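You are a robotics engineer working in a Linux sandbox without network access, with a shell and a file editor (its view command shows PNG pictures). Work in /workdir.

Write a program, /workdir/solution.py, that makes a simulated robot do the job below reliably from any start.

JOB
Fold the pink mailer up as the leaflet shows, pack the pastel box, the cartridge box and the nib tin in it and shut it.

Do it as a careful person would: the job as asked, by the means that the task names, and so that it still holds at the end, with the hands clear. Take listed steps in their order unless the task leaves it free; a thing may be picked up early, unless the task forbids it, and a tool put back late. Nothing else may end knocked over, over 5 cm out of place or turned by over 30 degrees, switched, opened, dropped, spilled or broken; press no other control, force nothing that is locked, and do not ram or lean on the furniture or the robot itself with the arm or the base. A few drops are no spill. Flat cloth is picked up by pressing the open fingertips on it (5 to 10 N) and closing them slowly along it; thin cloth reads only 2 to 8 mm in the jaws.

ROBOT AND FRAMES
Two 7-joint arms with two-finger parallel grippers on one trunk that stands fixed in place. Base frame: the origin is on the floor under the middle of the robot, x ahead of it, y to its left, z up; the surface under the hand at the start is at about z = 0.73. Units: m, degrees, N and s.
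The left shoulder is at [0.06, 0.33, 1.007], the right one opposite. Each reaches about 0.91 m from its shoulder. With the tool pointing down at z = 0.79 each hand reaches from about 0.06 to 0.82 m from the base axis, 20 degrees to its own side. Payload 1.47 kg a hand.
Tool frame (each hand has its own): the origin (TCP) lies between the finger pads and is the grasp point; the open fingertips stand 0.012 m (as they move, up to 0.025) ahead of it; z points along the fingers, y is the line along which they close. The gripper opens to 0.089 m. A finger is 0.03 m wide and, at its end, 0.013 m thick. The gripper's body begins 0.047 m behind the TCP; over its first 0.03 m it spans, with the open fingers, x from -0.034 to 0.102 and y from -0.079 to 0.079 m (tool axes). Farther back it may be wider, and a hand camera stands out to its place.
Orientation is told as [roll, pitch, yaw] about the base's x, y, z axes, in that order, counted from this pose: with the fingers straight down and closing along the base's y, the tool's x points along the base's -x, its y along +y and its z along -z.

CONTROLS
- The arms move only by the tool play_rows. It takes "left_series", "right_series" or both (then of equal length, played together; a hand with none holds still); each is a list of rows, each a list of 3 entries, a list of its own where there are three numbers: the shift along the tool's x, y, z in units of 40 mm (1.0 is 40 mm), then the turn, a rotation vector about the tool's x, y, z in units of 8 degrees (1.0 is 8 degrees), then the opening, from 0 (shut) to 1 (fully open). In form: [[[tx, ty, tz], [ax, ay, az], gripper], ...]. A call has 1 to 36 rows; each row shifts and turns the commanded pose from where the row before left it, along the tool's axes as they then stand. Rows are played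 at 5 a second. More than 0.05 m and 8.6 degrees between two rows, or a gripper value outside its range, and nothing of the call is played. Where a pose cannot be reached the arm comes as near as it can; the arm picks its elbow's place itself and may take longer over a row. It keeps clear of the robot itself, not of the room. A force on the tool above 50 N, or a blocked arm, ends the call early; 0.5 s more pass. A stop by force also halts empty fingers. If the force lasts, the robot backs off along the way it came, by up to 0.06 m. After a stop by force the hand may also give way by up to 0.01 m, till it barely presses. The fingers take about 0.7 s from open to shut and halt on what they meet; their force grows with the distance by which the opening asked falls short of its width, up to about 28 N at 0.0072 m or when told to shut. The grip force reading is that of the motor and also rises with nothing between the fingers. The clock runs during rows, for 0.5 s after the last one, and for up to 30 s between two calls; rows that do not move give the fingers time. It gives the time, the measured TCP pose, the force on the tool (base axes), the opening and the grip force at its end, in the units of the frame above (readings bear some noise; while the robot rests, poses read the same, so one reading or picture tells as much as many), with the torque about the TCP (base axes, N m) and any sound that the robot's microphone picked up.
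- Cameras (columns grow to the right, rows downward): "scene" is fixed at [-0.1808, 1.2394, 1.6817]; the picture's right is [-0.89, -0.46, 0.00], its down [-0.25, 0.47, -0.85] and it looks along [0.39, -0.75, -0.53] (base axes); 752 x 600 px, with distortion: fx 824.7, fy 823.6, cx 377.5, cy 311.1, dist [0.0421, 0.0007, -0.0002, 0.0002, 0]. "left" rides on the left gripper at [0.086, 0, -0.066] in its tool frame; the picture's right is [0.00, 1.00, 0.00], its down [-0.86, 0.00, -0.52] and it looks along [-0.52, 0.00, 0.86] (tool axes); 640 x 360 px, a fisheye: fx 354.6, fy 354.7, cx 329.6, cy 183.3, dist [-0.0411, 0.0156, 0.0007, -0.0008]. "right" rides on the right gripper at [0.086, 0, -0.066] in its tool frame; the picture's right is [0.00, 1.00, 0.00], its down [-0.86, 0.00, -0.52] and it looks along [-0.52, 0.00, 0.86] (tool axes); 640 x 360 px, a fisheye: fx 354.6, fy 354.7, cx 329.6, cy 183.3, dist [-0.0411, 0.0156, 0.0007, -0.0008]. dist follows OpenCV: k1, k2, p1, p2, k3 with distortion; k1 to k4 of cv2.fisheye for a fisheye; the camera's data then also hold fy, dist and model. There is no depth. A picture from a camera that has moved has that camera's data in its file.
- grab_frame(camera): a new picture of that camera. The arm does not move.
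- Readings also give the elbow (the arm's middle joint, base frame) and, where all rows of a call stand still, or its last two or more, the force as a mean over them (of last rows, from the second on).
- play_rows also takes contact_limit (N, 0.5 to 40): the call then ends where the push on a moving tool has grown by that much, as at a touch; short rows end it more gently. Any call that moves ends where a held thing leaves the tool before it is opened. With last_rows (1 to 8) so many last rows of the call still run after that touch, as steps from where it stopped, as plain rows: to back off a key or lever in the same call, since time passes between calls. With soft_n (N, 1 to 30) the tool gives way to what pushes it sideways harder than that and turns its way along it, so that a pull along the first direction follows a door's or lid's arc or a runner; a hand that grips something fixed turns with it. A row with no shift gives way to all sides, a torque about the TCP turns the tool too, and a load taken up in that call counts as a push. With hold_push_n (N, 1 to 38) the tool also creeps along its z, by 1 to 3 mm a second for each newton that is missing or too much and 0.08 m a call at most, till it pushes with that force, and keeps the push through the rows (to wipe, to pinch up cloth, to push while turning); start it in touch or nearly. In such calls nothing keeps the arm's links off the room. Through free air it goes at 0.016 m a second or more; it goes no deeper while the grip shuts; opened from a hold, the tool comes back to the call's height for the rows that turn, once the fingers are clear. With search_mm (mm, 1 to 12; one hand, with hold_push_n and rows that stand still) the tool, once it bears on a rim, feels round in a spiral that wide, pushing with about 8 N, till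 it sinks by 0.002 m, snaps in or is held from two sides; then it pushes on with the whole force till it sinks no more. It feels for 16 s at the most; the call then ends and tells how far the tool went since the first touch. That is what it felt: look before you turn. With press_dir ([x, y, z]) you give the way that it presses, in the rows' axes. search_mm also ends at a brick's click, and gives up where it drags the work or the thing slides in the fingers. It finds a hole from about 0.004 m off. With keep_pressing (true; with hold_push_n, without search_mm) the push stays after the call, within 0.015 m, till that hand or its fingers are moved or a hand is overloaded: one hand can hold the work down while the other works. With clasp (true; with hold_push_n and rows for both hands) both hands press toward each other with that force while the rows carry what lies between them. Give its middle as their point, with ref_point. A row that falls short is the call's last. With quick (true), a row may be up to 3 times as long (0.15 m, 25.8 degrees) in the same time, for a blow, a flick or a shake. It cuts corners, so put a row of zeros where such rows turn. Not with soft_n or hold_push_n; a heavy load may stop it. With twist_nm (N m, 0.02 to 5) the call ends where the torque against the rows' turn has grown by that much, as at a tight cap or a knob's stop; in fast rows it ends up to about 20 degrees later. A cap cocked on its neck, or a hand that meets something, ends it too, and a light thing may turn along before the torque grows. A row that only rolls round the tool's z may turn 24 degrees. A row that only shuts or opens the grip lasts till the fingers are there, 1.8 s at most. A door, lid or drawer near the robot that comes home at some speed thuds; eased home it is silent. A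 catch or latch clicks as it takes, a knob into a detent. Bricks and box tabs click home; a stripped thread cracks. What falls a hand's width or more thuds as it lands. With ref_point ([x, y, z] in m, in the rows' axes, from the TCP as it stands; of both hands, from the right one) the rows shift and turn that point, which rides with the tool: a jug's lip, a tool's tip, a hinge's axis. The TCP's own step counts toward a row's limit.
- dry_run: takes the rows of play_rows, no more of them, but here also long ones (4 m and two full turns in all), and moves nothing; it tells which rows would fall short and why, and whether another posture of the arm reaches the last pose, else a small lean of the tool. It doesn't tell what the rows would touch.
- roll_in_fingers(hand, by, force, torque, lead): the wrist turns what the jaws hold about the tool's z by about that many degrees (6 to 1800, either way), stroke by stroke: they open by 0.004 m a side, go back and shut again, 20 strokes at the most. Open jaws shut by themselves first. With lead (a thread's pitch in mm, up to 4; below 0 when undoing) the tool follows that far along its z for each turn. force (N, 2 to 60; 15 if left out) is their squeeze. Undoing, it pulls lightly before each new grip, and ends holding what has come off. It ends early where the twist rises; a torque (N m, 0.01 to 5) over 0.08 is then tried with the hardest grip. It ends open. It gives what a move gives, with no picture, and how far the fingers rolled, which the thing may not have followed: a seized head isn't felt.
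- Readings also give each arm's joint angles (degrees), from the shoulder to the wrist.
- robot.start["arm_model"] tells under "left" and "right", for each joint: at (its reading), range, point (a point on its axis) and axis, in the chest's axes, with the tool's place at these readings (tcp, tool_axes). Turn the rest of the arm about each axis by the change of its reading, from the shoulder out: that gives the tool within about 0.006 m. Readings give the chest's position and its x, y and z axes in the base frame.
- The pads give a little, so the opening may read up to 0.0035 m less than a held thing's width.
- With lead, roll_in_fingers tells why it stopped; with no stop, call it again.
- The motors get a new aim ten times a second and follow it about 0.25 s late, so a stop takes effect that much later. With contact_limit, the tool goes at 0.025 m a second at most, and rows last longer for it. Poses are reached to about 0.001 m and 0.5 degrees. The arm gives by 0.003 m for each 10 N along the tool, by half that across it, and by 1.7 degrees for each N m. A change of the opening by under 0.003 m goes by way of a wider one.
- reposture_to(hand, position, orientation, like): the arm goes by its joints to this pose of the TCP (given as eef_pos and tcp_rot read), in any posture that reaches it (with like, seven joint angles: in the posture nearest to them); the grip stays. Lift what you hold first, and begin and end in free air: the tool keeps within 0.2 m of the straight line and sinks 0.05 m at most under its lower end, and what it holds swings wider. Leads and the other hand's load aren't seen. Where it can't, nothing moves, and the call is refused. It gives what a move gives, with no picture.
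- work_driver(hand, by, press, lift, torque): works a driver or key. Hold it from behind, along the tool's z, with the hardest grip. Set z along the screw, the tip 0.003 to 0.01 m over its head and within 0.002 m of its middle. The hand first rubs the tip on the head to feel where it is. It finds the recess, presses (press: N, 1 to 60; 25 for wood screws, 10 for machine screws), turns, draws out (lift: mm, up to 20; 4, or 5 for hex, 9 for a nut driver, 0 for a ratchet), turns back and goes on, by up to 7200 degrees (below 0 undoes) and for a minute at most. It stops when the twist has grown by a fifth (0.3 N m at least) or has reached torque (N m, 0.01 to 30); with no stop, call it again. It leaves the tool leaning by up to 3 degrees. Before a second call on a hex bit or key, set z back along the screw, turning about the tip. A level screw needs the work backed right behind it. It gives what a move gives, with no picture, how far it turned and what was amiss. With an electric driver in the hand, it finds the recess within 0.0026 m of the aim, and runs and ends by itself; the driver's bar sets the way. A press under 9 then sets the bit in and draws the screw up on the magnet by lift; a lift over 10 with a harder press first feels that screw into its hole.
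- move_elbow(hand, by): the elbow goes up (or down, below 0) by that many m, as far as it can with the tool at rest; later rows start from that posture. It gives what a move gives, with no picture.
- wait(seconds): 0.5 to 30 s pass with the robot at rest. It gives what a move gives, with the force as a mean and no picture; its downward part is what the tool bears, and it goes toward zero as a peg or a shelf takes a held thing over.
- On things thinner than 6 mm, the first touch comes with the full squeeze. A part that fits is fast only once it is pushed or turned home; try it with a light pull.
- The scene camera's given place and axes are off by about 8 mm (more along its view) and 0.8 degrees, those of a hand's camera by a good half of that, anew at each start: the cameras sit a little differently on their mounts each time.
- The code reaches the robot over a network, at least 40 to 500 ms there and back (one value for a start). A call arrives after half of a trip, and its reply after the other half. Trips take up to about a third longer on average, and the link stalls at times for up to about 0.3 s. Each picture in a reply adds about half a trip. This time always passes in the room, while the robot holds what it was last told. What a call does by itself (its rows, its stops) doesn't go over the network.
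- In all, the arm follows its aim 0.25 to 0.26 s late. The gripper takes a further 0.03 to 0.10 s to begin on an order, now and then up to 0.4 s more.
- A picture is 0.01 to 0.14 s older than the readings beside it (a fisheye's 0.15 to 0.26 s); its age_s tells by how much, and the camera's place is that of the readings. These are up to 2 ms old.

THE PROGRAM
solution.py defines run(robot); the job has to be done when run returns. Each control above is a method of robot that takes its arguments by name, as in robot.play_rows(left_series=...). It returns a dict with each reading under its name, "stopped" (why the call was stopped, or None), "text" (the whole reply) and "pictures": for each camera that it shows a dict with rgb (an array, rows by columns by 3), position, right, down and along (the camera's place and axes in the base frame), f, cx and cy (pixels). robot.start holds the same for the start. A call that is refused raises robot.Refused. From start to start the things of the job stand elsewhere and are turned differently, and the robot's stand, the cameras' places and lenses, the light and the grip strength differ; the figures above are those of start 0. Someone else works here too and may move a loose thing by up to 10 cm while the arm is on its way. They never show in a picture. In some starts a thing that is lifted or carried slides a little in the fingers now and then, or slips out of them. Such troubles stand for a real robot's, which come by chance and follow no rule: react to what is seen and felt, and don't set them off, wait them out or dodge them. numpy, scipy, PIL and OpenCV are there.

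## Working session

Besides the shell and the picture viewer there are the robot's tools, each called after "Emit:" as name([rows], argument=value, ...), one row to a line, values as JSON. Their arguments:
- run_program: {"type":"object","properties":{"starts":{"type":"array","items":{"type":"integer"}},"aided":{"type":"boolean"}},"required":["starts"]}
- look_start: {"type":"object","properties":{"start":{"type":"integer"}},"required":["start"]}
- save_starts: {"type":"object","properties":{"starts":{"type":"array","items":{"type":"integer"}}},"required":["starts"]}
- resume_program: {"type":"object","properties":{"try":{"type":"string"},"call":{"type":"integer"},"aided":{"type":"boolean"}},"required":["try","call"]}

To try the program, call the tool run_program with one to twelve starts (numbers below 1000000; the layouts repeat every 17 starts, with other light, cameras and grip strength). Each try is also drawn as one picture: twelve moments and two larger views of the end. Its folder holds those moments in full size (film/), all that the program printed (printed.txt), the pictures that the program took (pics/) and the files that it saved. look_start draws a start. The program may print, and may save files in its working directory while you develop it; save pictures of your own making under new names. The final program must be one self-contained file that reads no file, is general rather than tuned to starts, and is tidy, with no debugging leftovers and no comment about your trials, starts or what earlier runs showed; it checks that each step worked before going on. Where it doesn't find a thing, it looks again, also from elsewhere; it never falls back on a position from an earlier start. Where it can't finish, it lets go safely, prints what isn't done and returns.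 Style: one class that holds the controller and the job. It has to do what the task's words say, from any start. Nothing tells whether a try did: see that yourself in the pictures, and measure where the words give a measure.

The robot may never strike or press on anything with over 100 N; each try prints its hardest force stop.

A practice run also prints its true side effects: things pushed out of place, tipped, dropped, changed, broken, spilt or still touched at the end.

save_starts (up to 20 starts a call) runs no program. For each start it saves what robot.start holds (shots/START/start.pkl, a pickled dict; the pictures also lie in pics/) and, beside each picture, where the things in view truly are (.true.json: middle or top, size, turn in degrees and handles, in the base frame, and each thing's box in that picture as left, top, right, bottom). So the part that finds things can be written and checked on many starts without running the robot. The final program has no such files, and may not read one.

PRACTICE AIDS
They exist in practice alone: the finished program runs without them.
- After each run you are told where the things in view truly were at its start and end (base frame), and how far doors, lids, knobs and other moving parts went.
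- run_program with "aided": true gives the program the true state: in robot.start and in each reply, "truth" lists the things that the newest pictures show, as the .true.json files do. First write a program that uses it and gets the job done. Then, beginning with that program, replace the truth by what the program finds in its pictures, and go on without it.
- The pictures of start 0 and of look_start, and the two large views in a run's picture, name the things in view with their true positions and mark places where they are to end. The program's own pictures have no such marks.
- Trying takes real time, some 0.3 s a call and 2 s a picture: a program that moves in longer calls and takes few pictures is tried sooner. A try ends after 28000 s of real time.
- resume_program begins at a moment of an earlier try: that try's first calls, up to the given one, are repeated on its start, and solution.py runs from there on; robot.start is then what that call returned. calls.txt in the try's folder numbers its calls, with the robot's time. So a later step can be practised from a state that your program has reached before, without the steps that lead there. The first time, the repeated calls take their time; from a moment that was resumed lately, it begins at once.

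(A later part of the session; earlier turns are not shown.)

```bash
cd /workdir && cat job.py
```

```text
import re
from collections import namedtuple

import numpy as np
from scipy.spatial.transform import Rotation

Pose = namedtuple('Pose', 'p R gap step', defaults=(25,))
Frame = namedtuple('Frame', 'origin axes')

HANDS = ('left', 'right')
OTHER = {'left': 'right', 'right': 'left'}
SIDE = {'left': -1, 'right': 1}
SHOULDER = {'left': np.array([60., 330., 0.]), 'right': np.array([60., -330., 0.])}
UP = np.array([0., 0., 1.])
TOOL_DOWN = np.diag([-1., 1., -1.])
OPEN = 88.8
CARD = 2.6

# The flat blank in mm: x to its right side, y toward its lid, from the middle of its floor.
HALF_OUTLINE = [(85, -104), (85, -102), (106, -100.5), (130, -85), (130, -51), (143, -50), (150, -46.5), (203.5, -43),
                (203.5, 43), (150, 46.5), (143, 50), (130, 51), (130, 85), (106, 100.5), (85, 103), (77.3, 107),
                (92, 110), (107, 124), (123.5, 148), (123.5, 177), (77.3, 192), (73, 198.5), (73, 228), (67, 242),
                (53, 248)]
OUTLINE = np.array(HALF_OUTLINE + [(-x, y) for x, y in HALF_OUTLINE[::-1]])
# Where a finger can push the blank: x, y, the middle heading of the push and how far it may stray from that.
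PINS = [(145, 57.3, 225, 45), (145, -57.3, 135, 45), (112, 108, 182, 42), (92.3, 198.8, 216, 36), (183, 51.5, 266, 10),
        (183, -51.5, 94, 10), (45, -110.8, 90, 10), (30, 254.8, 270, 10), (218.5, 28, 180, 10), (218.5, -28, 180, 10)]
BALANCE = 49j
GYRATION = 122
CELL = 4
MAP_CORNER = 100 - 800j
MAP_SHAPE = (250, 400)


def vec(*values):
    return np.array(values, float)


def cos(angle):
    return np.cos(np.radians(angle))


def sin(angle):
    return np.sin(np.radians(angle))


def heading(angle):
    return vec(cos(angle), sin(angle), 0)


def azimuth(v):
    return np.degrees(np.arctan2(v[1], v[0]))


def wrap(angle):
    return (angle + 180) % 360 - 180


def turn(axis, angle):
    return Rotation.from_rotvec(np.asarray(axis, float) * angle, degrees=True).as_matrix()


def rotvec(R):
    return Rotation.from_matrix(R).as_rotvec(degrees=True)


def ahead(gap):
    """How far the fingertips stand ahead of the TCP at this opening."""
    return np.sqrt(55 ** 2 - (gap / 2 - 8.9) ** 2) - 29.85


def tip(pose):
    return pose.p + pose.R[:, 2] * ahead(pose.gap)


def shifted(pose, by, step=25):
    return Pose(pose.p + by, pose.R, pose.gap, step)


def point(frame, *local):
    return frame.origin + frame.axes @ vec(*local)


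def inner(frame, x, y, angle):
    """A frame that stands at (x, y) of another, turned by the angle."""
    return Frame(point(frame, x, y, 0), frame.axes @ turn(UP, angle))


def stance(frame, spot, camera, lean=(0, 0), gap=0, part=(0, 0), step=25):
    """The pose that puts a part of the fingertips (an offset from their middle) on a spot of the frame.

    camera is the heading of the camera's side, lean how far the wrist leans toward the frame's x and y.
    """
    side = frame.axes @ heading(camera)
    tilt = turn(np.cross(UP, frame.axes @ vec(*lean, 0)), 1)
    R = tilt @ np.stack([side, np.cross(side, UP), -UP], 1)
    return Pose(point(frame, *spot) - tilt @ frame.axes @ vec(*part, 0) - R[:, 2] * ahead(gap), R, gap, step)


def swung(pose, hinge, angle, step=25):
    """The pose carried round a crease: the frame's y axis, turning from its x toward its z."""
    spin, pivot = turn(np.cross(hinge.axes[:, 0], hinge.axes[:, 2]), angle), point(hinge, 0, 0, CARD / 2)
    return Pose(pivot + spin @ (pose.p - pivot), spin @ pose.R, pose.gap, step)


def on_flap(angle, length, depth):
    """Where an upright finger's inner edge stands to hold a flap at this angle, reaching so deep past its end."""
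    reach = (length * cos(angle), length * sin(angle) - depth) if angle < 90 else \
        ((length - depth) * cos(angle), (length - depth) * sin(angle))
    return reach[0] + CARD / 2 * sin(angle), 0, reach[1] + CARD / 2 * (1 - cos(angle))


def along_outline(corners, spacing):
    """Evenly spaced points round a polygon, as complex numbers."""
    ring = np.r_[corners, corners[:1]] @ (1, 1j)
    run = np.r_[0, np.cumsum(abs(np.diff(ring)))]
    return np.interp(np.arange(0, run[-1], spacing), run, ring)


def pushes():
    """Each push of the blank: the finger's spot, its way in, the push's direction and the blank's turn per mm."""
    found = []
    for x, y, middle, spread in PINS:
        for angle in np.linspace(middle - spread, middle + spread, 2 * (spread // 10) + 1):
            push = np.array([complex(x, y), complex(cos(middle), sin(middle)), complex(cos(angle), sin(angle))])
            found += [push, -push.conj()]
    spot, inward, direction = np.array(found).T
    return spot, inward, direction, ((spot - BALANCE).conj() * direction).imag / GYRATION ** 2


def pushed(middle, yaw, direction, curve, length):
    """Where a push leaves the blank's middle of balance, and its yaw in radians."""
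    swing = curve * length
    return middle + direction * np.exp(1j * (yaw + swing / 2)) * length * np.sinc(swing / 2 / np.pi), yaw + swing


class MailerJob:
    def __init__(self, robot):
        self.robot = robot
        self.reply = robot.start
        self.aim = {hand: self.measured(hand) for hand in HANDS}
        self.table = Frame(vec(0, 0, 730), np.eye(3))
        self.box = None

    # Controller

    def measured(self, hand):
        R = Rotation.from_euler('xyz', self.reply[hand + '_tcp_rot'], degrees=True).as_matrix() @ TOOL_DOWN
        return Pose(1000 * vec(*self.reply[hand + '_eef_pos']), R, 1000 * self.reply[hand + '_finger_gap'])

    def force(self, hand):
        return vec(*self.reply.get(hand + '_mean force', self.reply[hand + '_contact_force']))

    def route(self, hand, poses, swing=6):
        """One pose a row, from the present aim through the given poses."""
        path = [self.aim[hand]]
        for goal in poses:
            start = path[-1]
            spin = rotvec(start.R.T @ goal.R)
            rows = max(np.linalg.norm(goal.p - start.p) / goal.step, np.linalg.norm(spin) / swing)
            rows = max(1, int(np.ceil(rows - 1e-3)))
            path += [Pose(start.p + (goal.p - start.p) * k / rows, start.R @ turn(spin, k / rows), goal.gap, goal.step)
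                     for k in range(1, rows + 1)]
        return path[1:]

    def rows(self, hand, path):
        return [[(a.R.T @ (b.p - a.p) / 40).tolist(), (rotvec(a.R.T @ b.R) / 8).tolist(),
                 float(np.clip(b.gap / OPEN, 0, 1))] for a, b in zip([self.aim[hand]] + path, path)]

    def send(self, hand, path, **options):
        """Plays the rows; gives why they ended early, if they did."""
        self.reply = self.robot.play_rows(**{hand + '_series': self.rows(hand, path)}, **options)
        stopped = self.reply['stopped']
        if stopped:
            self.aim[OTHER[hand]] = self.measured(OTHER[hand])._replace(gap=self.aim[OTHER[hand]].gap)
        if stopped or 'short by' in self.reply['text']:
            self.aim[hand] = self.measured(hand)._replace(gap=path[-1].gap)
            return stopped or 'out of reach'
        self.aim[hand] = path[-1]
        return None

    def move(self, hand, *poses, swing=6, rest=0, **options):
        """Moves through the poses; gives None, or why the hand did not get there.

        Card that slides off a finger ends a call and slackens both hands, so then both take up their aims again.
        """
        path = self.route(hand, poses, swing)
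        path += [path[-1]] * rest
        for _ in range(12):
            holding = self.aim[OTHER[hand]]
            trouble = self.send(hand, path[:36], **options)
            row = re.search(r'row (\d+).*left the tool', self.reply['text'])
            if row:
                self.send(OTHER[hand], self.route(OTHER[hand], [holding._replace(step=5)]))
                path = self.route(hand, path[min(int(row[1]), len(path)) - 1:], swing)
            elif trouble or len(path) <= 36:
                return trouble
            else:
                path = path[36:]
        return 'stopped again and again'

    def home(self, hand, pose):
        """Goes to a pose in free air by the joints, in the arm's natural posture."""
        outward = azimuth(pose.p - SHOULDER[hand])
        like = [SIDE[hand] * outward, 10, 0, 120, 0, 50, -SIDE[hand] * wrap(azimuth(pose.R[:, 0]) - outward)]
        angles = Rotation.from_matrix(pose.R @ TOOL_DOWN).as_euler('xyz', degrees=True)
        self.reply = self.robot.reposture_to(hand=hand, position=(pose.p / 1000).tolist(),
                                             orientation=angles.tolist(), like=like)
        self.aim[hand] = pose._replace(gap=self.aim[hand].gap)

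    def upright(self, pose, height):
        axis = np.cross(pose.R[:, 2], -UP)
        R = turn(axis / max(np.linalg.norm(axis), 1e-9), np.degrees(np.arccos(min(1, -pose.R[2, 2])))) @ pose.R
        spot = tip(pose)
        spot[2] = max(spot[2], self.table.origin[2] + height)
        return Pose(spot + UP * ahead(pose.gap), R, pose.gap, 50)

    def fly(self, hand, goal, height, later=0):
        """Rises to the height, turns the way that the wrist allows, crosses over and eases down to the goal."""
        a, b = self.upright(self.aim[hand], height), self.upright(goal, height)
        out_a, out_b = azimuth(a.p - SHOULDER[hand]), azimuth(b.p - SHOULDER[hand])
        twist = -SIDE[hand] * self.reply[hand + '_joint angles'][6]
        twist += wrap(azimuth(a.R[:, 0]) - out_a - twist)
        spin = wrap(azimuth(b.R[:, 0]) + later - out_b) - later - twist + wrap(out_b - out_a)
        rows = int(max(1, np.ceil(abs(spin) / 22), np.ceil(np.linalg.norm(b.p - a.p) / 50)))
        across = [Pose(a.p + (b.p - a.p) * k / rows, turn(UP, spin * k / rows) @ a.R, goal.gap, 50)
                  for k in range(1, rows + 1)]
        drop = tip(b)[2] - tip(goal)[2]
        down = [shifted(goal, UP * rise, 45) for rise in (drop, 70, 40, 20, 7, 0) if rise <= drop + 1e-6]
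        return self.move(hand, a, a, *across, *down, swing=22.5, quick=True)

    def land(self, hand, pose, sink):
        """The poses that set the fingers down gently and push them in by sink, without a sideways thrust."""
        back = heading(azimuth(SHOULDER[hand] - pose.p))
        return [shifted(pose, 5 * UP, 8), shifted(pose, -2 * UP, 2), shifted(pose, (0.3 * back - UP) * sink, 2.5)]

    def hold(self, hand, pose, height, push=28):
        """Pins the card to the table with the shut fingers."""
        self.fly(hand, shifted(pose, 20 * UP), height)
        self.move(hand, *self.land(hand, pose, 5), rest=1)
        for _ in range(2):
            felt = self.force(hand)
            more = vec(felt[0] / 4, felt[1] / 4, (felt[2] - push) / 3)
            self.move(hand, shifted(self.aim[hand], np.clip(more, -6, 6), 2.5), rest=1)

    def press(self, hand, toward, newtons, give=0.4, most=12):
        """Moves on toward something till it pushes back with this force; tells whether it does."""
        for _ in range(6):
            missing = newtons + self.force(hand) @ toward
            if abs(missing) < max(1, 0.2 * newtons):
                return True
            more = np.clip(missing * give, -3, min(3, most))
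            most -= more
            if abs(more) < 0.2 or self.move(hand, shifted(self.aim[hand], toward * more, 1.5), rest=2):
                break
        return False

    def settle(self, hand, pose, within=0.8):
        """Creeps till the hand truly stands at the pose, whatever load and friction hold it off."""
        for _ in range(6):
            miss = pose.p - self.measured(hand).p
            if abs(miss).max() < within or self.move(hand, shifted(self.aim[hand], 0.8 * miss, 3), rest=1):
                break

    # Carrying the things

    def grip_pose(self, frame, width, camera, clear=3):
        return stance(frame, (0, 0, clear), camera, gap=width)

    def pick(self, hand, frame, size, camera):
        pose = self.grip_pose(frame, size[1], camera)._replace(gap=min(OPEN, size[1] + 32))
        self.fly(hand, shifted(pose, 10 * UP), 100)
        self.move(hand, pose._replace(step=6), pose._replace(gap=size[1] + 8), pose._replace(gap=size[1] - 12), rest=3)
        return abs(self.measured(hand).gap - size[1]) < 6

    def put(self, hand, frame, size, camera, height=100):
        pose = self.grip_pose(frame, size[1], camera, 3.5)._replace(gap=size[1] - 12)
        self.fly(hand, shifted(pose, 10 * UP), height)
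        loose = pose._replace(gap=size[1] + 8)
        self.move(hand, pose._replace(step=4), loose, loose, shifted(loose, 30 * UP, 15))

    # Placing the blank

    def clearance(self, spots):
        """How far spots of the table (complex numbers) are from things that must not be touched."""
        cells = (spots - MAP_CORNER) / CELL
        return self.room[np.clip(cells.real.astype(int), 0, MAP_SHAPE[0] - 1),
                         np.clip(cells.imag.astype(int), 0, MAP_SHAPE[1] - 1)]

    def misplacement(self, middle, yaw):
        return np.hypot(abs(middle - self.site), 200 * np.angle(np.exp(1j * (yaw + np.pi / 2))))

    def balance(self):
        return complex(*point(self.box, 0, BALANCE.imag, 0)[:2]), np.radians(azimuth(self.box.axes[:, 0]))

    def plan_push(self):
        """The first push (hand, number, length) of a short series that brings the blank to the work site."""
        spot, inward, direction, curve = (v[None, :, None] for v in pushes())
        lengths = vec(0, 8, 16, 28, 44, 62, 82, 104, 128, 154, 182)
        rim = along_outline(OUTLINE, 24) - BALANCE
        middle, yaw = (np.array([v]) for v in self.balance())
        first, best = None, (np.inf, None)
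        for depth in range(1, 8):
            middles, yaws = pushed(middle[:, None, None], yaw[:, None, None], direction, curve, lengths)
            spin = np.exp(1j * yaws)
            finger = middles + spin * (spot - BALANCE - 14 * inward * (lengths == 0))
            room = self.clearance(middles[..., None] + spin[..., None] * rim).min(-1)
            free = (room >= np.minimum(room[..., :1], 14)) & (middles.real > self.edge + 70)
            free &= (self.clearance(finger) > 30) & (finger.real > max(self.edge, 240))
            reach = [abs(finger - complex(*SHOULDER[hand][:2])) for hand in HANDS]
            able = [np.logical_and.accumulate(free & (r > 240) & (r < 700), -1) for r in reach]
            cost = np.where((able[0] | able[1]) & (lengths > 0), self.misplacement(middles, yaws), np.inf).ravel()
            order = np.argsort(cost)[:np.isfinite(cost).sum()]
            if not len(order):
                break
            middles, yaws = middles.ravel()[order], yaws.ravel()[order]
            grain = max(6, min(30, cost[order[0]] / 4))
            cells = np.round(np.c_[middles.real, middles.imag, 150 * yaws] / grain)
            keep = np.sort(np.unique(cells, axis=0, return_index=True)[1])[:70]
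            parent, number, length = np.unravel_index(order[keep], finger.shape)
            if first is None:
                left = able[0] & (~able[1] | (reach[0] < reach[1]))
                first = np.c_[~left[parent, number, length], number, lengths[length]]
            else:
                first = first[parent]
            middle, yaw = middles[keep], yaws[keep]
            score = max(cost[order[0]], 8) + 6 * depth
            if score < best[0]:
                best = score, first[0]
            if cost[order[0]] < 12:
                break
        return None if best[1] is None else (HANDS[int(best[1][0])], int(best[1][1]), best[1][2])

    def push_blank(self, hand, number, length):
        spot, inward, direction, curve = (v[number] for v in pushes())
        middles, yaws = pushed(*self.balance(), direction, curve, np.linspace(0, length, int(length // 30) + 2))
        track = middles + np.exp(1j * yaws) * (spot - BALANCE)
        track = np.r_[track[0] - 14 * inward * np.exp(1j * yaws[0]), track]
        half = len(track) // 2
        outward = np.angle(track[half] - complex(*SHOULDER[hand][:2]), True)

        def awkward(flip):
            camera = np.degrees(yaws) + flip
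            lens = track[1:].real + 100 * cos(camera)
            return abs(wrap(camera[half] - outward)) + 200 * (lens.max() > self.leaflet + 20 or lens.min() < 200)
        cameras = np.degrees(np.r_[yaws[0], yaws]) + min((0, 180), key=awkward)
        poses = [stance(self.table, (z.real, z.imag, 0), camera) for z, camera in zip(track, cameras)]
        self.fly(hand, shifted(poses[0], 20 * UP), 100, cameras[half] - cameras[0])
        self.move(hand, *self.land(hand, poses[0], 3))
        self.press(hand, -UP, 6)
        sunk = self.aim[hand].p - poses[0].p
        self.move(hand, *(shifted(pose, sunk, 6.5) for pose in poses[1:]))
        away = -6 * inward * np.exp(1j * yaws[-1])
        self.move(hand, shifted(poses[-1], vec(away.real, away.imag, 0), 4), shifted(poses[-1], vec(away.real, away.imag, 25)))

    # Folding

    def half(self, hand):
        """The mailer's frame, mirrored so that +x is this hand's side."""
        return Frame(self.box.origin, self.box.axes @ np.diag([SIDE[hand], 1, 1]))

    def meet_edge(self, hand, pose, outward, newtons, height, on_table=True):
        """Brings a finger down beside a flat flap and leans it on the flap's edge; gives the aim's offset."""
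        beside = shifted(pose, 8 * outward)
        self.fly(hand, shifted(beside, 20 * UP), height)
        self.move(hand, *self.land(hand, beside, 1), rest=2)
        self.move(hand, shifted(self.aim[hand], -6 * outward, 4), shifted(self.aim[hand], -11 * outward, 2), rest=2)
        for _ in range(5):
            felt = self.force(hand)
            rise = np.clip((felt[2] - 2.5) / 6, -1, 1) * on_table
            advance = np.clip((newtons - felt @ outward) / 1.8, -3, 5)
            if abs(rise) < 0.35 and abs(advance) < 0.8:
                break
            self.move(hand, shifted(self.aim[hand], rise * UP - advance * outward, 2), rest=2)
        self.note(hand, Frame(pose.p, np.c_[outward, np.cross(UP, outward), UP]), 'preload')
        return (self.aim[hand].p - pose.p) @ outward, (self.aim[hand].p - pose.p)[2]

    def pin_floor(self, hand, y=-8, forward=0, x=45, lean=24):
        self.hold(hand, stance(self.half(hand), (x, y, CARD), 0, (lean, -forward), 12), 110)

    def let_go(self, hand):
        """Takes a pinning finger off the card and the hand out of the way."""
        pose = self.measured(hand)._replace(gap=self.aim[hand].gap)
        self.move(hand, shifted(pose, 3 * UP, 4), shifted(pose, 70 * UP))
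        self.aside(hand)

    def aside(self, hand):
        self.fly(hand, stance(self.half(hand), (240, 0, 170), 0, gap=self.aim[hand].gap), 110)

    def raise_front(self, hand):
        hinge = inner(self.half(hand), 30, -49, -90)

        def pad(angle, depth, length=55):
            lean = np.interp(angle, (20, 70), (8, 3))
            x, _, z = on_flap(angle, length, depth)
            return stance(hinge, (x, 0, z), 90, (lean, 0), OPEN, (OPEN / 2, 0), 14)
        short, _ = self.meet_edge(hand, pad(0, 6), hinge.axes[:, 0], 5, 100, False)
        self.move(hand, *(pad(angle, 7, 55 + short) for angle in (3, 8, 15, 23, 32)), pad(45, 7, 55 + short / 2),
                  pad(58, 7), pad(70, 8), pad(80, 10), *(pad(angle, 11) for angle in range(90, 151, 10)),
                  shifted(pad(150, 11), hinge.axes @ vec(-2, 0, -5), 4), rest=2)
        self.note(hand, hinge, 'deep'); self.locate(hand, False)
        self.move(hand, *(pad(angle, 11) for angle in (140, 120, 100, 80)), pad(65, 5), shifted(pad(65, 0), 30 * UP))

    def pinch_ear(self, hand):
        """Lifts a back ear by its edge and takes it between the fingers; gives the grip's pose."""
        hinge = inner(self.half(hand), 85, 71, 0)

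        def pad(angle, depth, gap=56, back=0, length=45):
            return stance(hinge, on_flap(angle, length, depth), 90, (gap / 16, back), gap, (gap / 2, 0), 14)
        short, low = self.meet_edge(hand, pad(0, CARD / 2), hinge.axes[:, 0], 7, 100)
        self.move(hand, *(pad(angle, CARD / 2 - low, length=45 + short) for angle in (1, 3, 6, 10, 15, 20, 26, 32, 39, 46)),
                  pad(58, 3, length=45 + short / 2), pad(70, 4), pad(80, 12), pad(88, 22, back=15), pad(88, 26, back=30))
        grip = stance(hinge, (0, 0, 20), 90, (0, 30))
        self.move(hand, *(pad(88, 26, gap, 30) for gap in (40, 25, 12)), grip, rest=4)
        self.note(hand, hinge, 'grip')
        return grip

    def crank_back(self, hand, grip):
        """Folds the back wall well past square by its ear, which is swung out of the floor's way meanwhile."""
        hinge, crease = inner(self.half(hand), 85, 71, 0), inner(self.half(hand), 85, 49, 90)

        def through(*stops):
            wall, ear = np.array(stops).T
            marks = np.r_[0, np.cumsum(np.hypot(np.diff(wall), np.diff(ear)))]
            steps = np.linspace(0, marks[-1], int(marks[-1] // 7) + 2)[1:]
            return [swung(swung(grip, hinge, np.interp(step, marks, ear) - 90), crease, np.interp(step, marks, wall))
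                    for step in steps]
        self.move(hand, *through((0, 90), (45, 90), (70, 50), (85, 0), (100, -22), (125, -32), (157, -37)), swing=7.5, rest=1)
        self.note(hand, crease, 'deep'); self.locate(hand, False)
        self.move(hand, *through((157, -37), (125, -30), (106, -12)), swing=7.5)
        loose = self.aim[hand]._replace(gap=30)
        clear = shifted(loose, -50 * loose.R[:, 2])
        self.move(hand, loose, loose, loose, clear, shifted(clear, self.half(hand).axes @ vec(70, 0, 190), 45))
        self.home(hand, stance(self.half(hand), (250, 0, 230), 0, gap=30))

    def slide_box(self, hand, goal):
        """Drags the box by its front wall to another place."""
        def grip(frame, gap, z=22):
            return stance(frame, (30 * SIDE[hand], -49, z), 90 - 90 * SIDE[hand], gap=gap, step=14)
        self.fly(hand, shifted(grip(self.box, 50, 70), -6 * self.box.axes[:, 1]), 110)
        self.move(hand, grip(self.box, 50), grip(self.box, 20), grip(self.box, 0), rest=4)
        self.note(hand, self.box, 'grip')
        self.move(hand, grip(goal, 0), rest=2)
        self.move(hand, grip(goal, 44), grip(goal, 44), grip(goal, 44), grip(goal, 44, 90))
        self.box = goal

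    def fold_back_ear(self, hand):
        """Swings a back ear in till it nearly lies on its wall."""
        def finger(x, y, z=15):
            return stance(self.half(hand), (x + 14, y, z), 0, (24, np.interp(y, (34, 60), (-12, 0))), step=14)
        self.fly(hand, finger(150, 76, 24), 110)
        sweep = [finger(*stop) for stop in ((118, 76), (118, 58), (114, 42), (105, 31), (93, 23), (80, 18), (68, 21), (59, 28), (55, 34))]
        self.move(hand, *sweep, rest=2)
        self.note(hand, self.half(hand), 'ear'); self.locate(hand, False)
        self.move(hand, finger(62, 18), finger(80, 8), finger(110, 8), finger(140, 0, 30))

    def fold_front_ear(self, hand):
        """Swings a front ear in with one finger, while the other backs its wall."""
        half = self.half(hand)

        def jaws(x, inside, outside, z=22):
            return stance(half, (85 + x, -49 - (inside + outside) / 2, z), 0, gap=outside - inside, step=14)
        self.fly(hand, jaws(33, 47, 97, 50), 100)
        self.move(hand, *(jaws(*stop) for stop in ((33, 47, 97), (33, 5, 55), (31, -12, 38), (22, -24, 26), (5, -27, 23),
                                                   (-10, -24, 10), (-20, -17, 3), (-24, -10, 1))), rest=3)
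        self.note(hand, half, 'ear'); self.locate(hand, False)
        self.move(hand, *(jaws(*stop) for stop in ((-20, -19, 1), (-8, -26, 1), (8, -28, 2), (25, -28, 6), (50, -28, 10))))

    def square_back(self, hand):
        """Pushes the back wall upright again, by the top of the lid."""
        def finger(x, y, z):
            return stance(self.half(hand), (x, y, z), 0, (15, 0), step=25)
        self.fly(hand, finger(150, 150, 155), 130)
        self.move(hand, finger(55, 150, 155), finger(55, 110, 170), finger(55, 60, 176), finger(55, 42, 176)._replace(step=9), rest=2)
        self.note(hand, self.half(hand), 'square'); self.locate(hand, False)
        self.move(hand, finger(55, 100, 176), finger(170, 100, 176))

    def raise_side(self, hand):
        """Stands the inner wall up by its edge, then lifts the outer wall by the fold between the two."""
        half = self.half(hand)
        top, foot, inward = inner(half, 146.5, -5, 0), inner(half, 88, -5, 0), -half.axes[:, 0]
        arc = (1, 3, 6, 10, 15, 20, 26, 32, 39, 46)

        def finger(hinge, spot, lean=0, step=12):
            return stance(hinge, spot, 0, (lean, 0), 0, (-15, 0), step)
        short, low = self.meet_edge(hand, finger(top, on_flap(0, 59, CARD / 2)), -inward, 9, 110)
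        self.move(hand, *(finger(top, on_flap(angle, 59 + short, CARD / 2 - low)) for angle in arc),
                  *(finger(top, on_flap(*stop)) for stop in ((58, 56, 4), (70, 57, 14), (80, 57, 30))),
                  finger(foot, (68, 0, 8)), finger(foot, (68, 0, low + 1), step=2.5), finger(foot, (59, 0, low + 1), step=3), rest=1)
        self.note(hand, foot, 'stood'); self.locate(hand, False)
        self.press(hand, inward, 10, 0.45, 6)
        self.note(hand, foot, 'bitten')
        reach = (foot.origin - tip(self.aim[hand])) @ inward - 15
        self.move(hand, *(finger(foot, on_flap(angle, reach, CARD / 2 - low)) for angle in arc),
                  *(finger(foot, on_flap(*stop)) for stop in ((56, 55, 4), (66, 56, 7), (76, 56, 10), (84, 56, 12))), rest=1)
        self.note(hand, foot, 'up'); self.locate(hand, False)
        self.move(hand, finger(half, (165, -5, 42), step=20), finger(half, (215, -15, 110), step=40))

    def clamp_ears(self, hand):
        """Pinches both ears of a side and draws them down, which holds the front and back walls square."""
        def jaws(z, gap, step=14):
            return stance(self.half(hand), (86, 0, z), -90, (0, -12), gap, step=step)
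        self.fly(hand, shifted(jaws(100, 34), 110 * self.half(hand).axes[:, 0]), 110)
        self.move(hand, jaws(75, 34, 35), jaws(23, 34), jaws(23, 14), jaws(23, 0), rest=3)
        self.note(hand, self.half(hand), 'clamp')
        self.move(hand, jaws(4, 0, 3), rest=1)
        self.note(hand, self.half(hand), 'clamp'); self.locate(hand, False)

    def unclamp(self, hand):
        pose = self.measured(hand)._replace(gap=24)
        self.move(hand, pose._replace(gap=0, step=4), pose, pose, pose, shifted(pose, 70 * UP),
                  shifted(pose, self.half(hand).axes @ vec(110, 0, 100), 40))
        self.aside(hand)

    def jaws(self, hand, x, y, z, gap, lean=0, step=10):
        """The slanted jaws over a side wall, told by the inner fingertip."""
        half = self.half(hand)
        pose = stance(half, (x, y, z), 90, (0, -np.interp(lean, (0, 20), (42, 36))), gap, (-gap / 2, 0))
        return swung(pose, Frame(point(half, x, y, z), half.axes), -lean, step)

    def astride(self, hand, z, gap, step=10):
        return self.jaws(hand, 85.5 - gap / 2, 28, z, gap, step=step)

    def roll_side(self, hand):
        """Sweeps the inner wall over with one finger, while the other comes down behind the outer wall."""
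        self.fly(hand, self.jaws(hand, 180, 4, 76, 54, 32), 110)
        sweep = ((140, 4, 76, 54, 32), (112, 4, 84, 54, 32), (68, 4, 86, 54, 32), (53, 4, 72, 50, 22), (50, 6, 56, 45, 10),
                 (51, 12, 46, 40))
        self.move(hand, *(self.jaws(hand, *stop) for stop in sweep), rest=1)
        self.note(hand, self.half(hand), 'rolled'); self.locate(hand, False)

    def latch_side(self, hand):
        """Squeezes both walls upright, then presses on the fold with the palm till the tab snaps into its slot."""
        half = self.half(hand)
        self.move(hand, *(self.jaws(hand, 91 - gap, 28, 29, gap) for gap in (29, 24, 20, 16)), self.astride(hand, 29, 11),
                  self.astride(hand, 29, 2), rest=3)
        self.note(hand, half, 'squeezed'); self.locate(hand, False)
        self.move(hand, *[self.astride(hand, 29, 8.5)] * 3, self.astride(hand, 13, 8.5, 2.5), rest=1)
        self.note(hand, half, 'pressed'); self.locate(hand, False)
        self.move(hand, *[self.astride(hand, 13, 24)] * 3, self.astride(hand, 7, 24, 2.5), rest=2)
        self.note(hand, half, 'home'); self.locate(hand, False)
        self.move(hand, self.astride(hand, 30, 24), self.jaws(hand, 74, -10, 105, 24, step=25),
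                  self.jaws(hand, 180, -20, 200, 24, step=45))
        self.home(hand, stance(half, (250, 0, 230), 0, gap=24))

    def note(self, hand, frame, tag):
        pass
```

```bash
cd /workdir && cat dev.py && cat solution.py && cat cam.py mont.py && ls runs | tail -5
```

```text
import os,pickle,importlib
from job import *
np.set_printoptions(precision=1,suppress=True,linewidth=200)
PIV={'front wall':(0,-49),'back wall':(0,49),'right outer wall':(88,0),'left outer wall':(-88,0)}
FLATPIV={'lid':((0,104),['back wall']),'tuck flap':((0,198.5),['back wall','lid']),'right inner wall':((150,0),['right outer wall']),'left inner wall':((-150,0),['left outer wall'])}
class Dev(MailerJob):
    def __init__(s,robot):
        if 'left_eef_pos' not in robot.start: robot.start=robot.wait(seconds=0.5)
        super().__init__(robot)
        best=None
        for f in os.listdir('/workdir/aims'):
            if not f.startswith('j'): continue
            v=np.array(f[1:-4].split('_'),float)
            d=np.abs(v[1:]-s.key()[1:]).max()+abs(v[0]-s.key()[0])*0.3
            if d<3 and (best is None or d<best[0]): best=(d,f)
        if best and s.reply['time']>0:
            s.__dict__.update(pickle.load(open('/workdir/aims/'+best[1],'rb'))); print('restored %.1f'%best[0])
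    def key(s): return np.r_[s.reply['time'],[1000*v for h in HANDS for v in s.reply[h+'_eef_pos']]]
    def save(s):
        pickle.dump({k:v for k,v in s.__dict__.items() if k not in('robot','reply','truth')},open('/workdir/aims/j'+'_'.join('%.1f'%v for v in s.key())+'.pkl','wb'))
    def mark(s,tag):
        s.reply=s.robot.wait(seconds=0.5); s.save(); print('MARK',tag,s.reply['time'])
    def log(s,h,trouble=None):
        notes=' '.join(l for l in s.reply['text'].split('\n') if l and not l.startswith(('time','left_','right_','chest','left joints','right joints','stops so far')))
        if trouble or 'sound' in notes or 'click' in notes: print('  !',h,s.reply['time'],notes[:170])
        m=s.measured(h); c=s.aim[h]
        open('log.txt','a').write(f'{h[0]} t={s.reply["time"]} aim={c.p} err={m.p-c.p} F={s.force(h)} gap={m.gap:.1f} q={[round(v) for v in s.reply[h+"_joint angles"]]} el={1000*vec(*s.reply[h+"_elbow"])} | {s.measured(OTHER[h]).p} {s.force(OTHER[h])} {notes[:150]}\n')
    def send(s,h,path,**kw):
        t=super().send(h,path,**kw); s.log(h,t)
        if t and 'left the tool' not in t and not kw.get('contact_limit'): s.locate(h); s.locate(); raise SystemExit
        return t
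    def home(s,h,p): super().home(h,p); s.log(h)
    def note(s,h,F,tag):
        m=s.measured(h); print('  ',tag,h[0],'tip',(tip(m)-F.origin)@F.axes,'err',(m.p-s.aim[h].p)@F.axes,'gap %.1f/%.0f'%(m.gap,s.reply[h+'_finger_force']),'F',s.force(h)@F.axes)
    def locate(s,cam='scene',use=True):
        q=s.robot.grab_frame(camera=cam); 'heard' in q['text'] and print('  ! frame',q['text'][q['text'].index('heard'):][:30]); t=s.truth={t['name'].replace('pink mailer ',''):t for t in q.get('truth',[])}
        m=t.get('pink mailer'); ang=' '.join('%s=%d'%(''.join(w[0] for w in k.split()),round(v['now'])) for k,v in sorted(t.items()) if 'now' in v and abs(v['now'])>1.5)
        if not m: print('   unseen',ang); return
        A=[(0,0)];Bp=[m['centre'][:2]]
        for k,v in PIV.items():
            if k in t: A.append(v); Bp.append(t[k]['pivot'][:2])
        for k,(v,pre) in FLATPIV.items():
            if k in t and all(p in t and abs(t[p]['now'])<4 for p in pre): A.append(v); Bp.append(t[k]['pivot'][:2])
        A=np.array(A,float); Bp=1000*np.array(Bp); a=A-A.mean(0); b=Bp-Bp.mean(0)
        y0=np.radians(m['yaw']); W=2*60**2
        yaw=np.degrees(np.arctan2((a[:,0]*b[:,1]-a[:,1]*b[:,0]).sum()+W*np.sin(y0),(a*b).sum()+W*np.cos(y0)))
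        o=Bp.mean(0)-turn(UP,yaw)[:2,:2]@A.mean(0)
        for k in ('lid','right lid wing','left lid wing','tuck flap'):
            if k in t and 'back wall' not in t:
                v=(1000*vec(*t[k]['centre'])-vec(*o,731.3))@turn(UP,yaw); ang+=' (bw~%.0f)'%np.degrees(np.arctan2(v[2],v[1]-49)); break
        print('   at',o,'%.1f'%yaw,'tilt',m['tilt'],'t=%.0f'%s.reply['time'],ang)
        if use: s.box=Frame(vec(*o,730),turn(UP,yaw))
    def truthmap(s,edge=230):
        import cv2
        occ=np.zeros(MAP_SHAPE,np.uint8); X,Y=np.meshgrid(MAP_CORNER.real+CELL*(np.arange(MAP_SHAPE[0])+.5),MAP_CORNER.imag+CELL*(np.arange(MAP_SHAPE[1])+.5),indexing='ij')
        occ[(Y<-350)|(Y>270)|(X>650)]=1
        s.room=cv2.distanceTransform(1-occ,cv2.DIST_L2,5)*CELL; s.edge=edge; s.leaflet=650
    def place(s,site):
        s.truthmap(); s.site=site
        for k in range(8):
            e=s.misplacement(*s.balance())
            if e<14: break
            h,n,L=s.plan_push(); P=[v[n] for v in pushes()]; m,y=pushed(*s.balance(),P[2],P[3],L); o=m-BALANCE*np.exp(1j*y)
            print('err %.0f push'%e,h,P[0],'%.0f'%np.angle(P[2],True),L,'-> %.0f %.0f %.1f'%(o.real,o.imag,np.degrees(y)))
            s.push_blank(h,n,L); s.park(h); s.locate()
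    def park(s,h,height=120):
        s.fly(h,stance(s.table,(380,-300*SIDE[h],200),-90*SIDE[h],gap=s.aim[h].gap),height)
    def restart(s,gap=0):
        for h in HANDS:
            m=s.aim[h]=s.measured(h)
            if tip(m)[2]<900: s.move(h,shifted(m,UP*15,8),shifted(m,UP*(900-tip(m)[2])))
            s.home(h,stance(s.table,(380,-300*SIDE[h],220),-90*SIDE[h]))
        s.locate()
    def item(s,name):
        t=s.truth[name]; return Frame(vec(1000*t['centre'][0],1000*t['centre'][1],730),turn(UP,t['yaw'])),1000*vec(*t['size'])
import sys; sys.path.insert(0,'/workdir')
from dev import *
def run(robot):
    s=Dev(robot); hand='left'; half=s.half(hand); s.locate('scene',False); s.locate('right',False)
    def show(tag):
        s.note(hand,half,tag); F=s.force(hand); M=1000*vec(*s.reply[hand+'_moment']); p=s.measured(hand).p
        z=59; r0=np.cross(F,M)/(F@F); P=p+r0; P=P+F*(730+z-P[2])/F[2]
        print('     line at z59',(P-half.origin)@half.axes,'right F',s.force('right')); s.locate(hand,False)
    s.move(hand, *(s.jaws(hand, 91 - gap, 28, 29, gap) for gap in (29, 24, 20, 16)), s.astride(hand, 29, 11), s.astride(hand, 29, 2), rest=3); show('sq')
    s.move(hand, *[s.astride(hand, 29, 8.5)] * 3)
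    for z in (21,17,13,9,6):
        s.move(hand, s.astride(hand, z, 8.5, 2.5), rest=2); show('z%d'%z)
    s.locate('scene',False); s.locate('right',False)
import numpy as np, cv2, json
def load(path):
    d=json.load(open(path+'.json')); d['rgb']=cv2.imread(path+'.png')[...,::-1].copy(); return d
def project(c,P):
    P=np.asarray(P,float); A=np.array([c['right'],c['down'],c['along']],float)
    q=(P-np.array(c['position']))@A.T
    k=c['dist']
    if c['model']=='fisheye':
        r=np.hypot(q[...,0],q[...,1])+1e-12; t=np.arctan2(r,q[...,2]); t2=t*t
        s=t*(1+t2*(k[0]+t2*(k[1]+t2*(k[2]+t2*k[3]))))/r
        x,y=q[...,0]*s,q[...,1]*s
    else:
        z=np.maximum(q[...,2],1e-3); a,b=q[...,0]/z,q[...,1]/z; r2=a*a+b*b; s=1+r2*(k[0]+r2*(k[1]+r2*k[4]))
        x=a*s+2*k[2]*a*b+k[3]*(r2+2*a*a); y=b*s+k[2]*(r2+2*b*b)+2*k[3]*a*b
    return np.stack([c['f']*x+c['cx'],c['fy']*y+c['cy']],-1)
def rect(c,o,ex,ey,xr,yr,res):
    xs=np.arange(xr[0],xr[1],res); ys=np.arange(yr[1],yr[0],-res)
    X,Y=np.meshgrid(xs,ys); P=np.array(o)+X[...,None]*np.array(ex)+Y[...,None]*np.array(ey)
    uv=project(c,P).astype(np.float32)
    return cv2.remap(c['rgb'],uv[...,0],uv[...,1],cv2.INTER_CUBIC)
import sys,glob,cv2,numpy as np
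def mont(fs,out='/workdir/v/b.png',cols=2,scale=1.0):
    ims=[cv2.imread(f) for f in fs]
    h=max(i.shape[0] for i in ims); w=max(i.shape[1] for i in ims)
    o=[]
    for f,i in zip(fs,ims):
        c=np.zeros((h,w,3),np.uint8); c[:i.shape[0],:i.shape[1]]=i
        cv2.putText(c,f.split('/')[-1][:-4],(4,16),0,0.55,(0,255,255),1,cv2.LINE_AA); o.append(c)
    while len(o)%cols: o.append(np.zeros((h,w,3),np.uint8))
    m=np.vstack([np.hstack(o[i:i+cols]) for i in range(0,len(o),cols)])
    if scale!=1: m=cv2.resize(m,None,fx=scale,fy=scale,interpolation=cv2.INTER_AREA if scale<1 else cv2.INTER_CUBIC)
    cv2.imwrite(out,m)
if __name__=='__main__':
    run=glob.glob('/workdir/runs/%03d_*'%int(sys.argv[1]))[0]
    pat=sys.argv[2] if len(sys.argv)>2 else '*'
    fs=sorted(sum([glob.glob(run+'/pics/'+p+'.png') for p in pat.split(',')],[]))
    fs=[f for f in fs if '/000_' not in f or pat!='*']
    mont(fs,cols=int(sys.argv[3]) if len(sys.argv)>3 else 2,scale=float(sys.argv[4]) if len(sys.argv)>4 else 1)
080_start0
081_start0
082_start0
083_start0
084_start0
```

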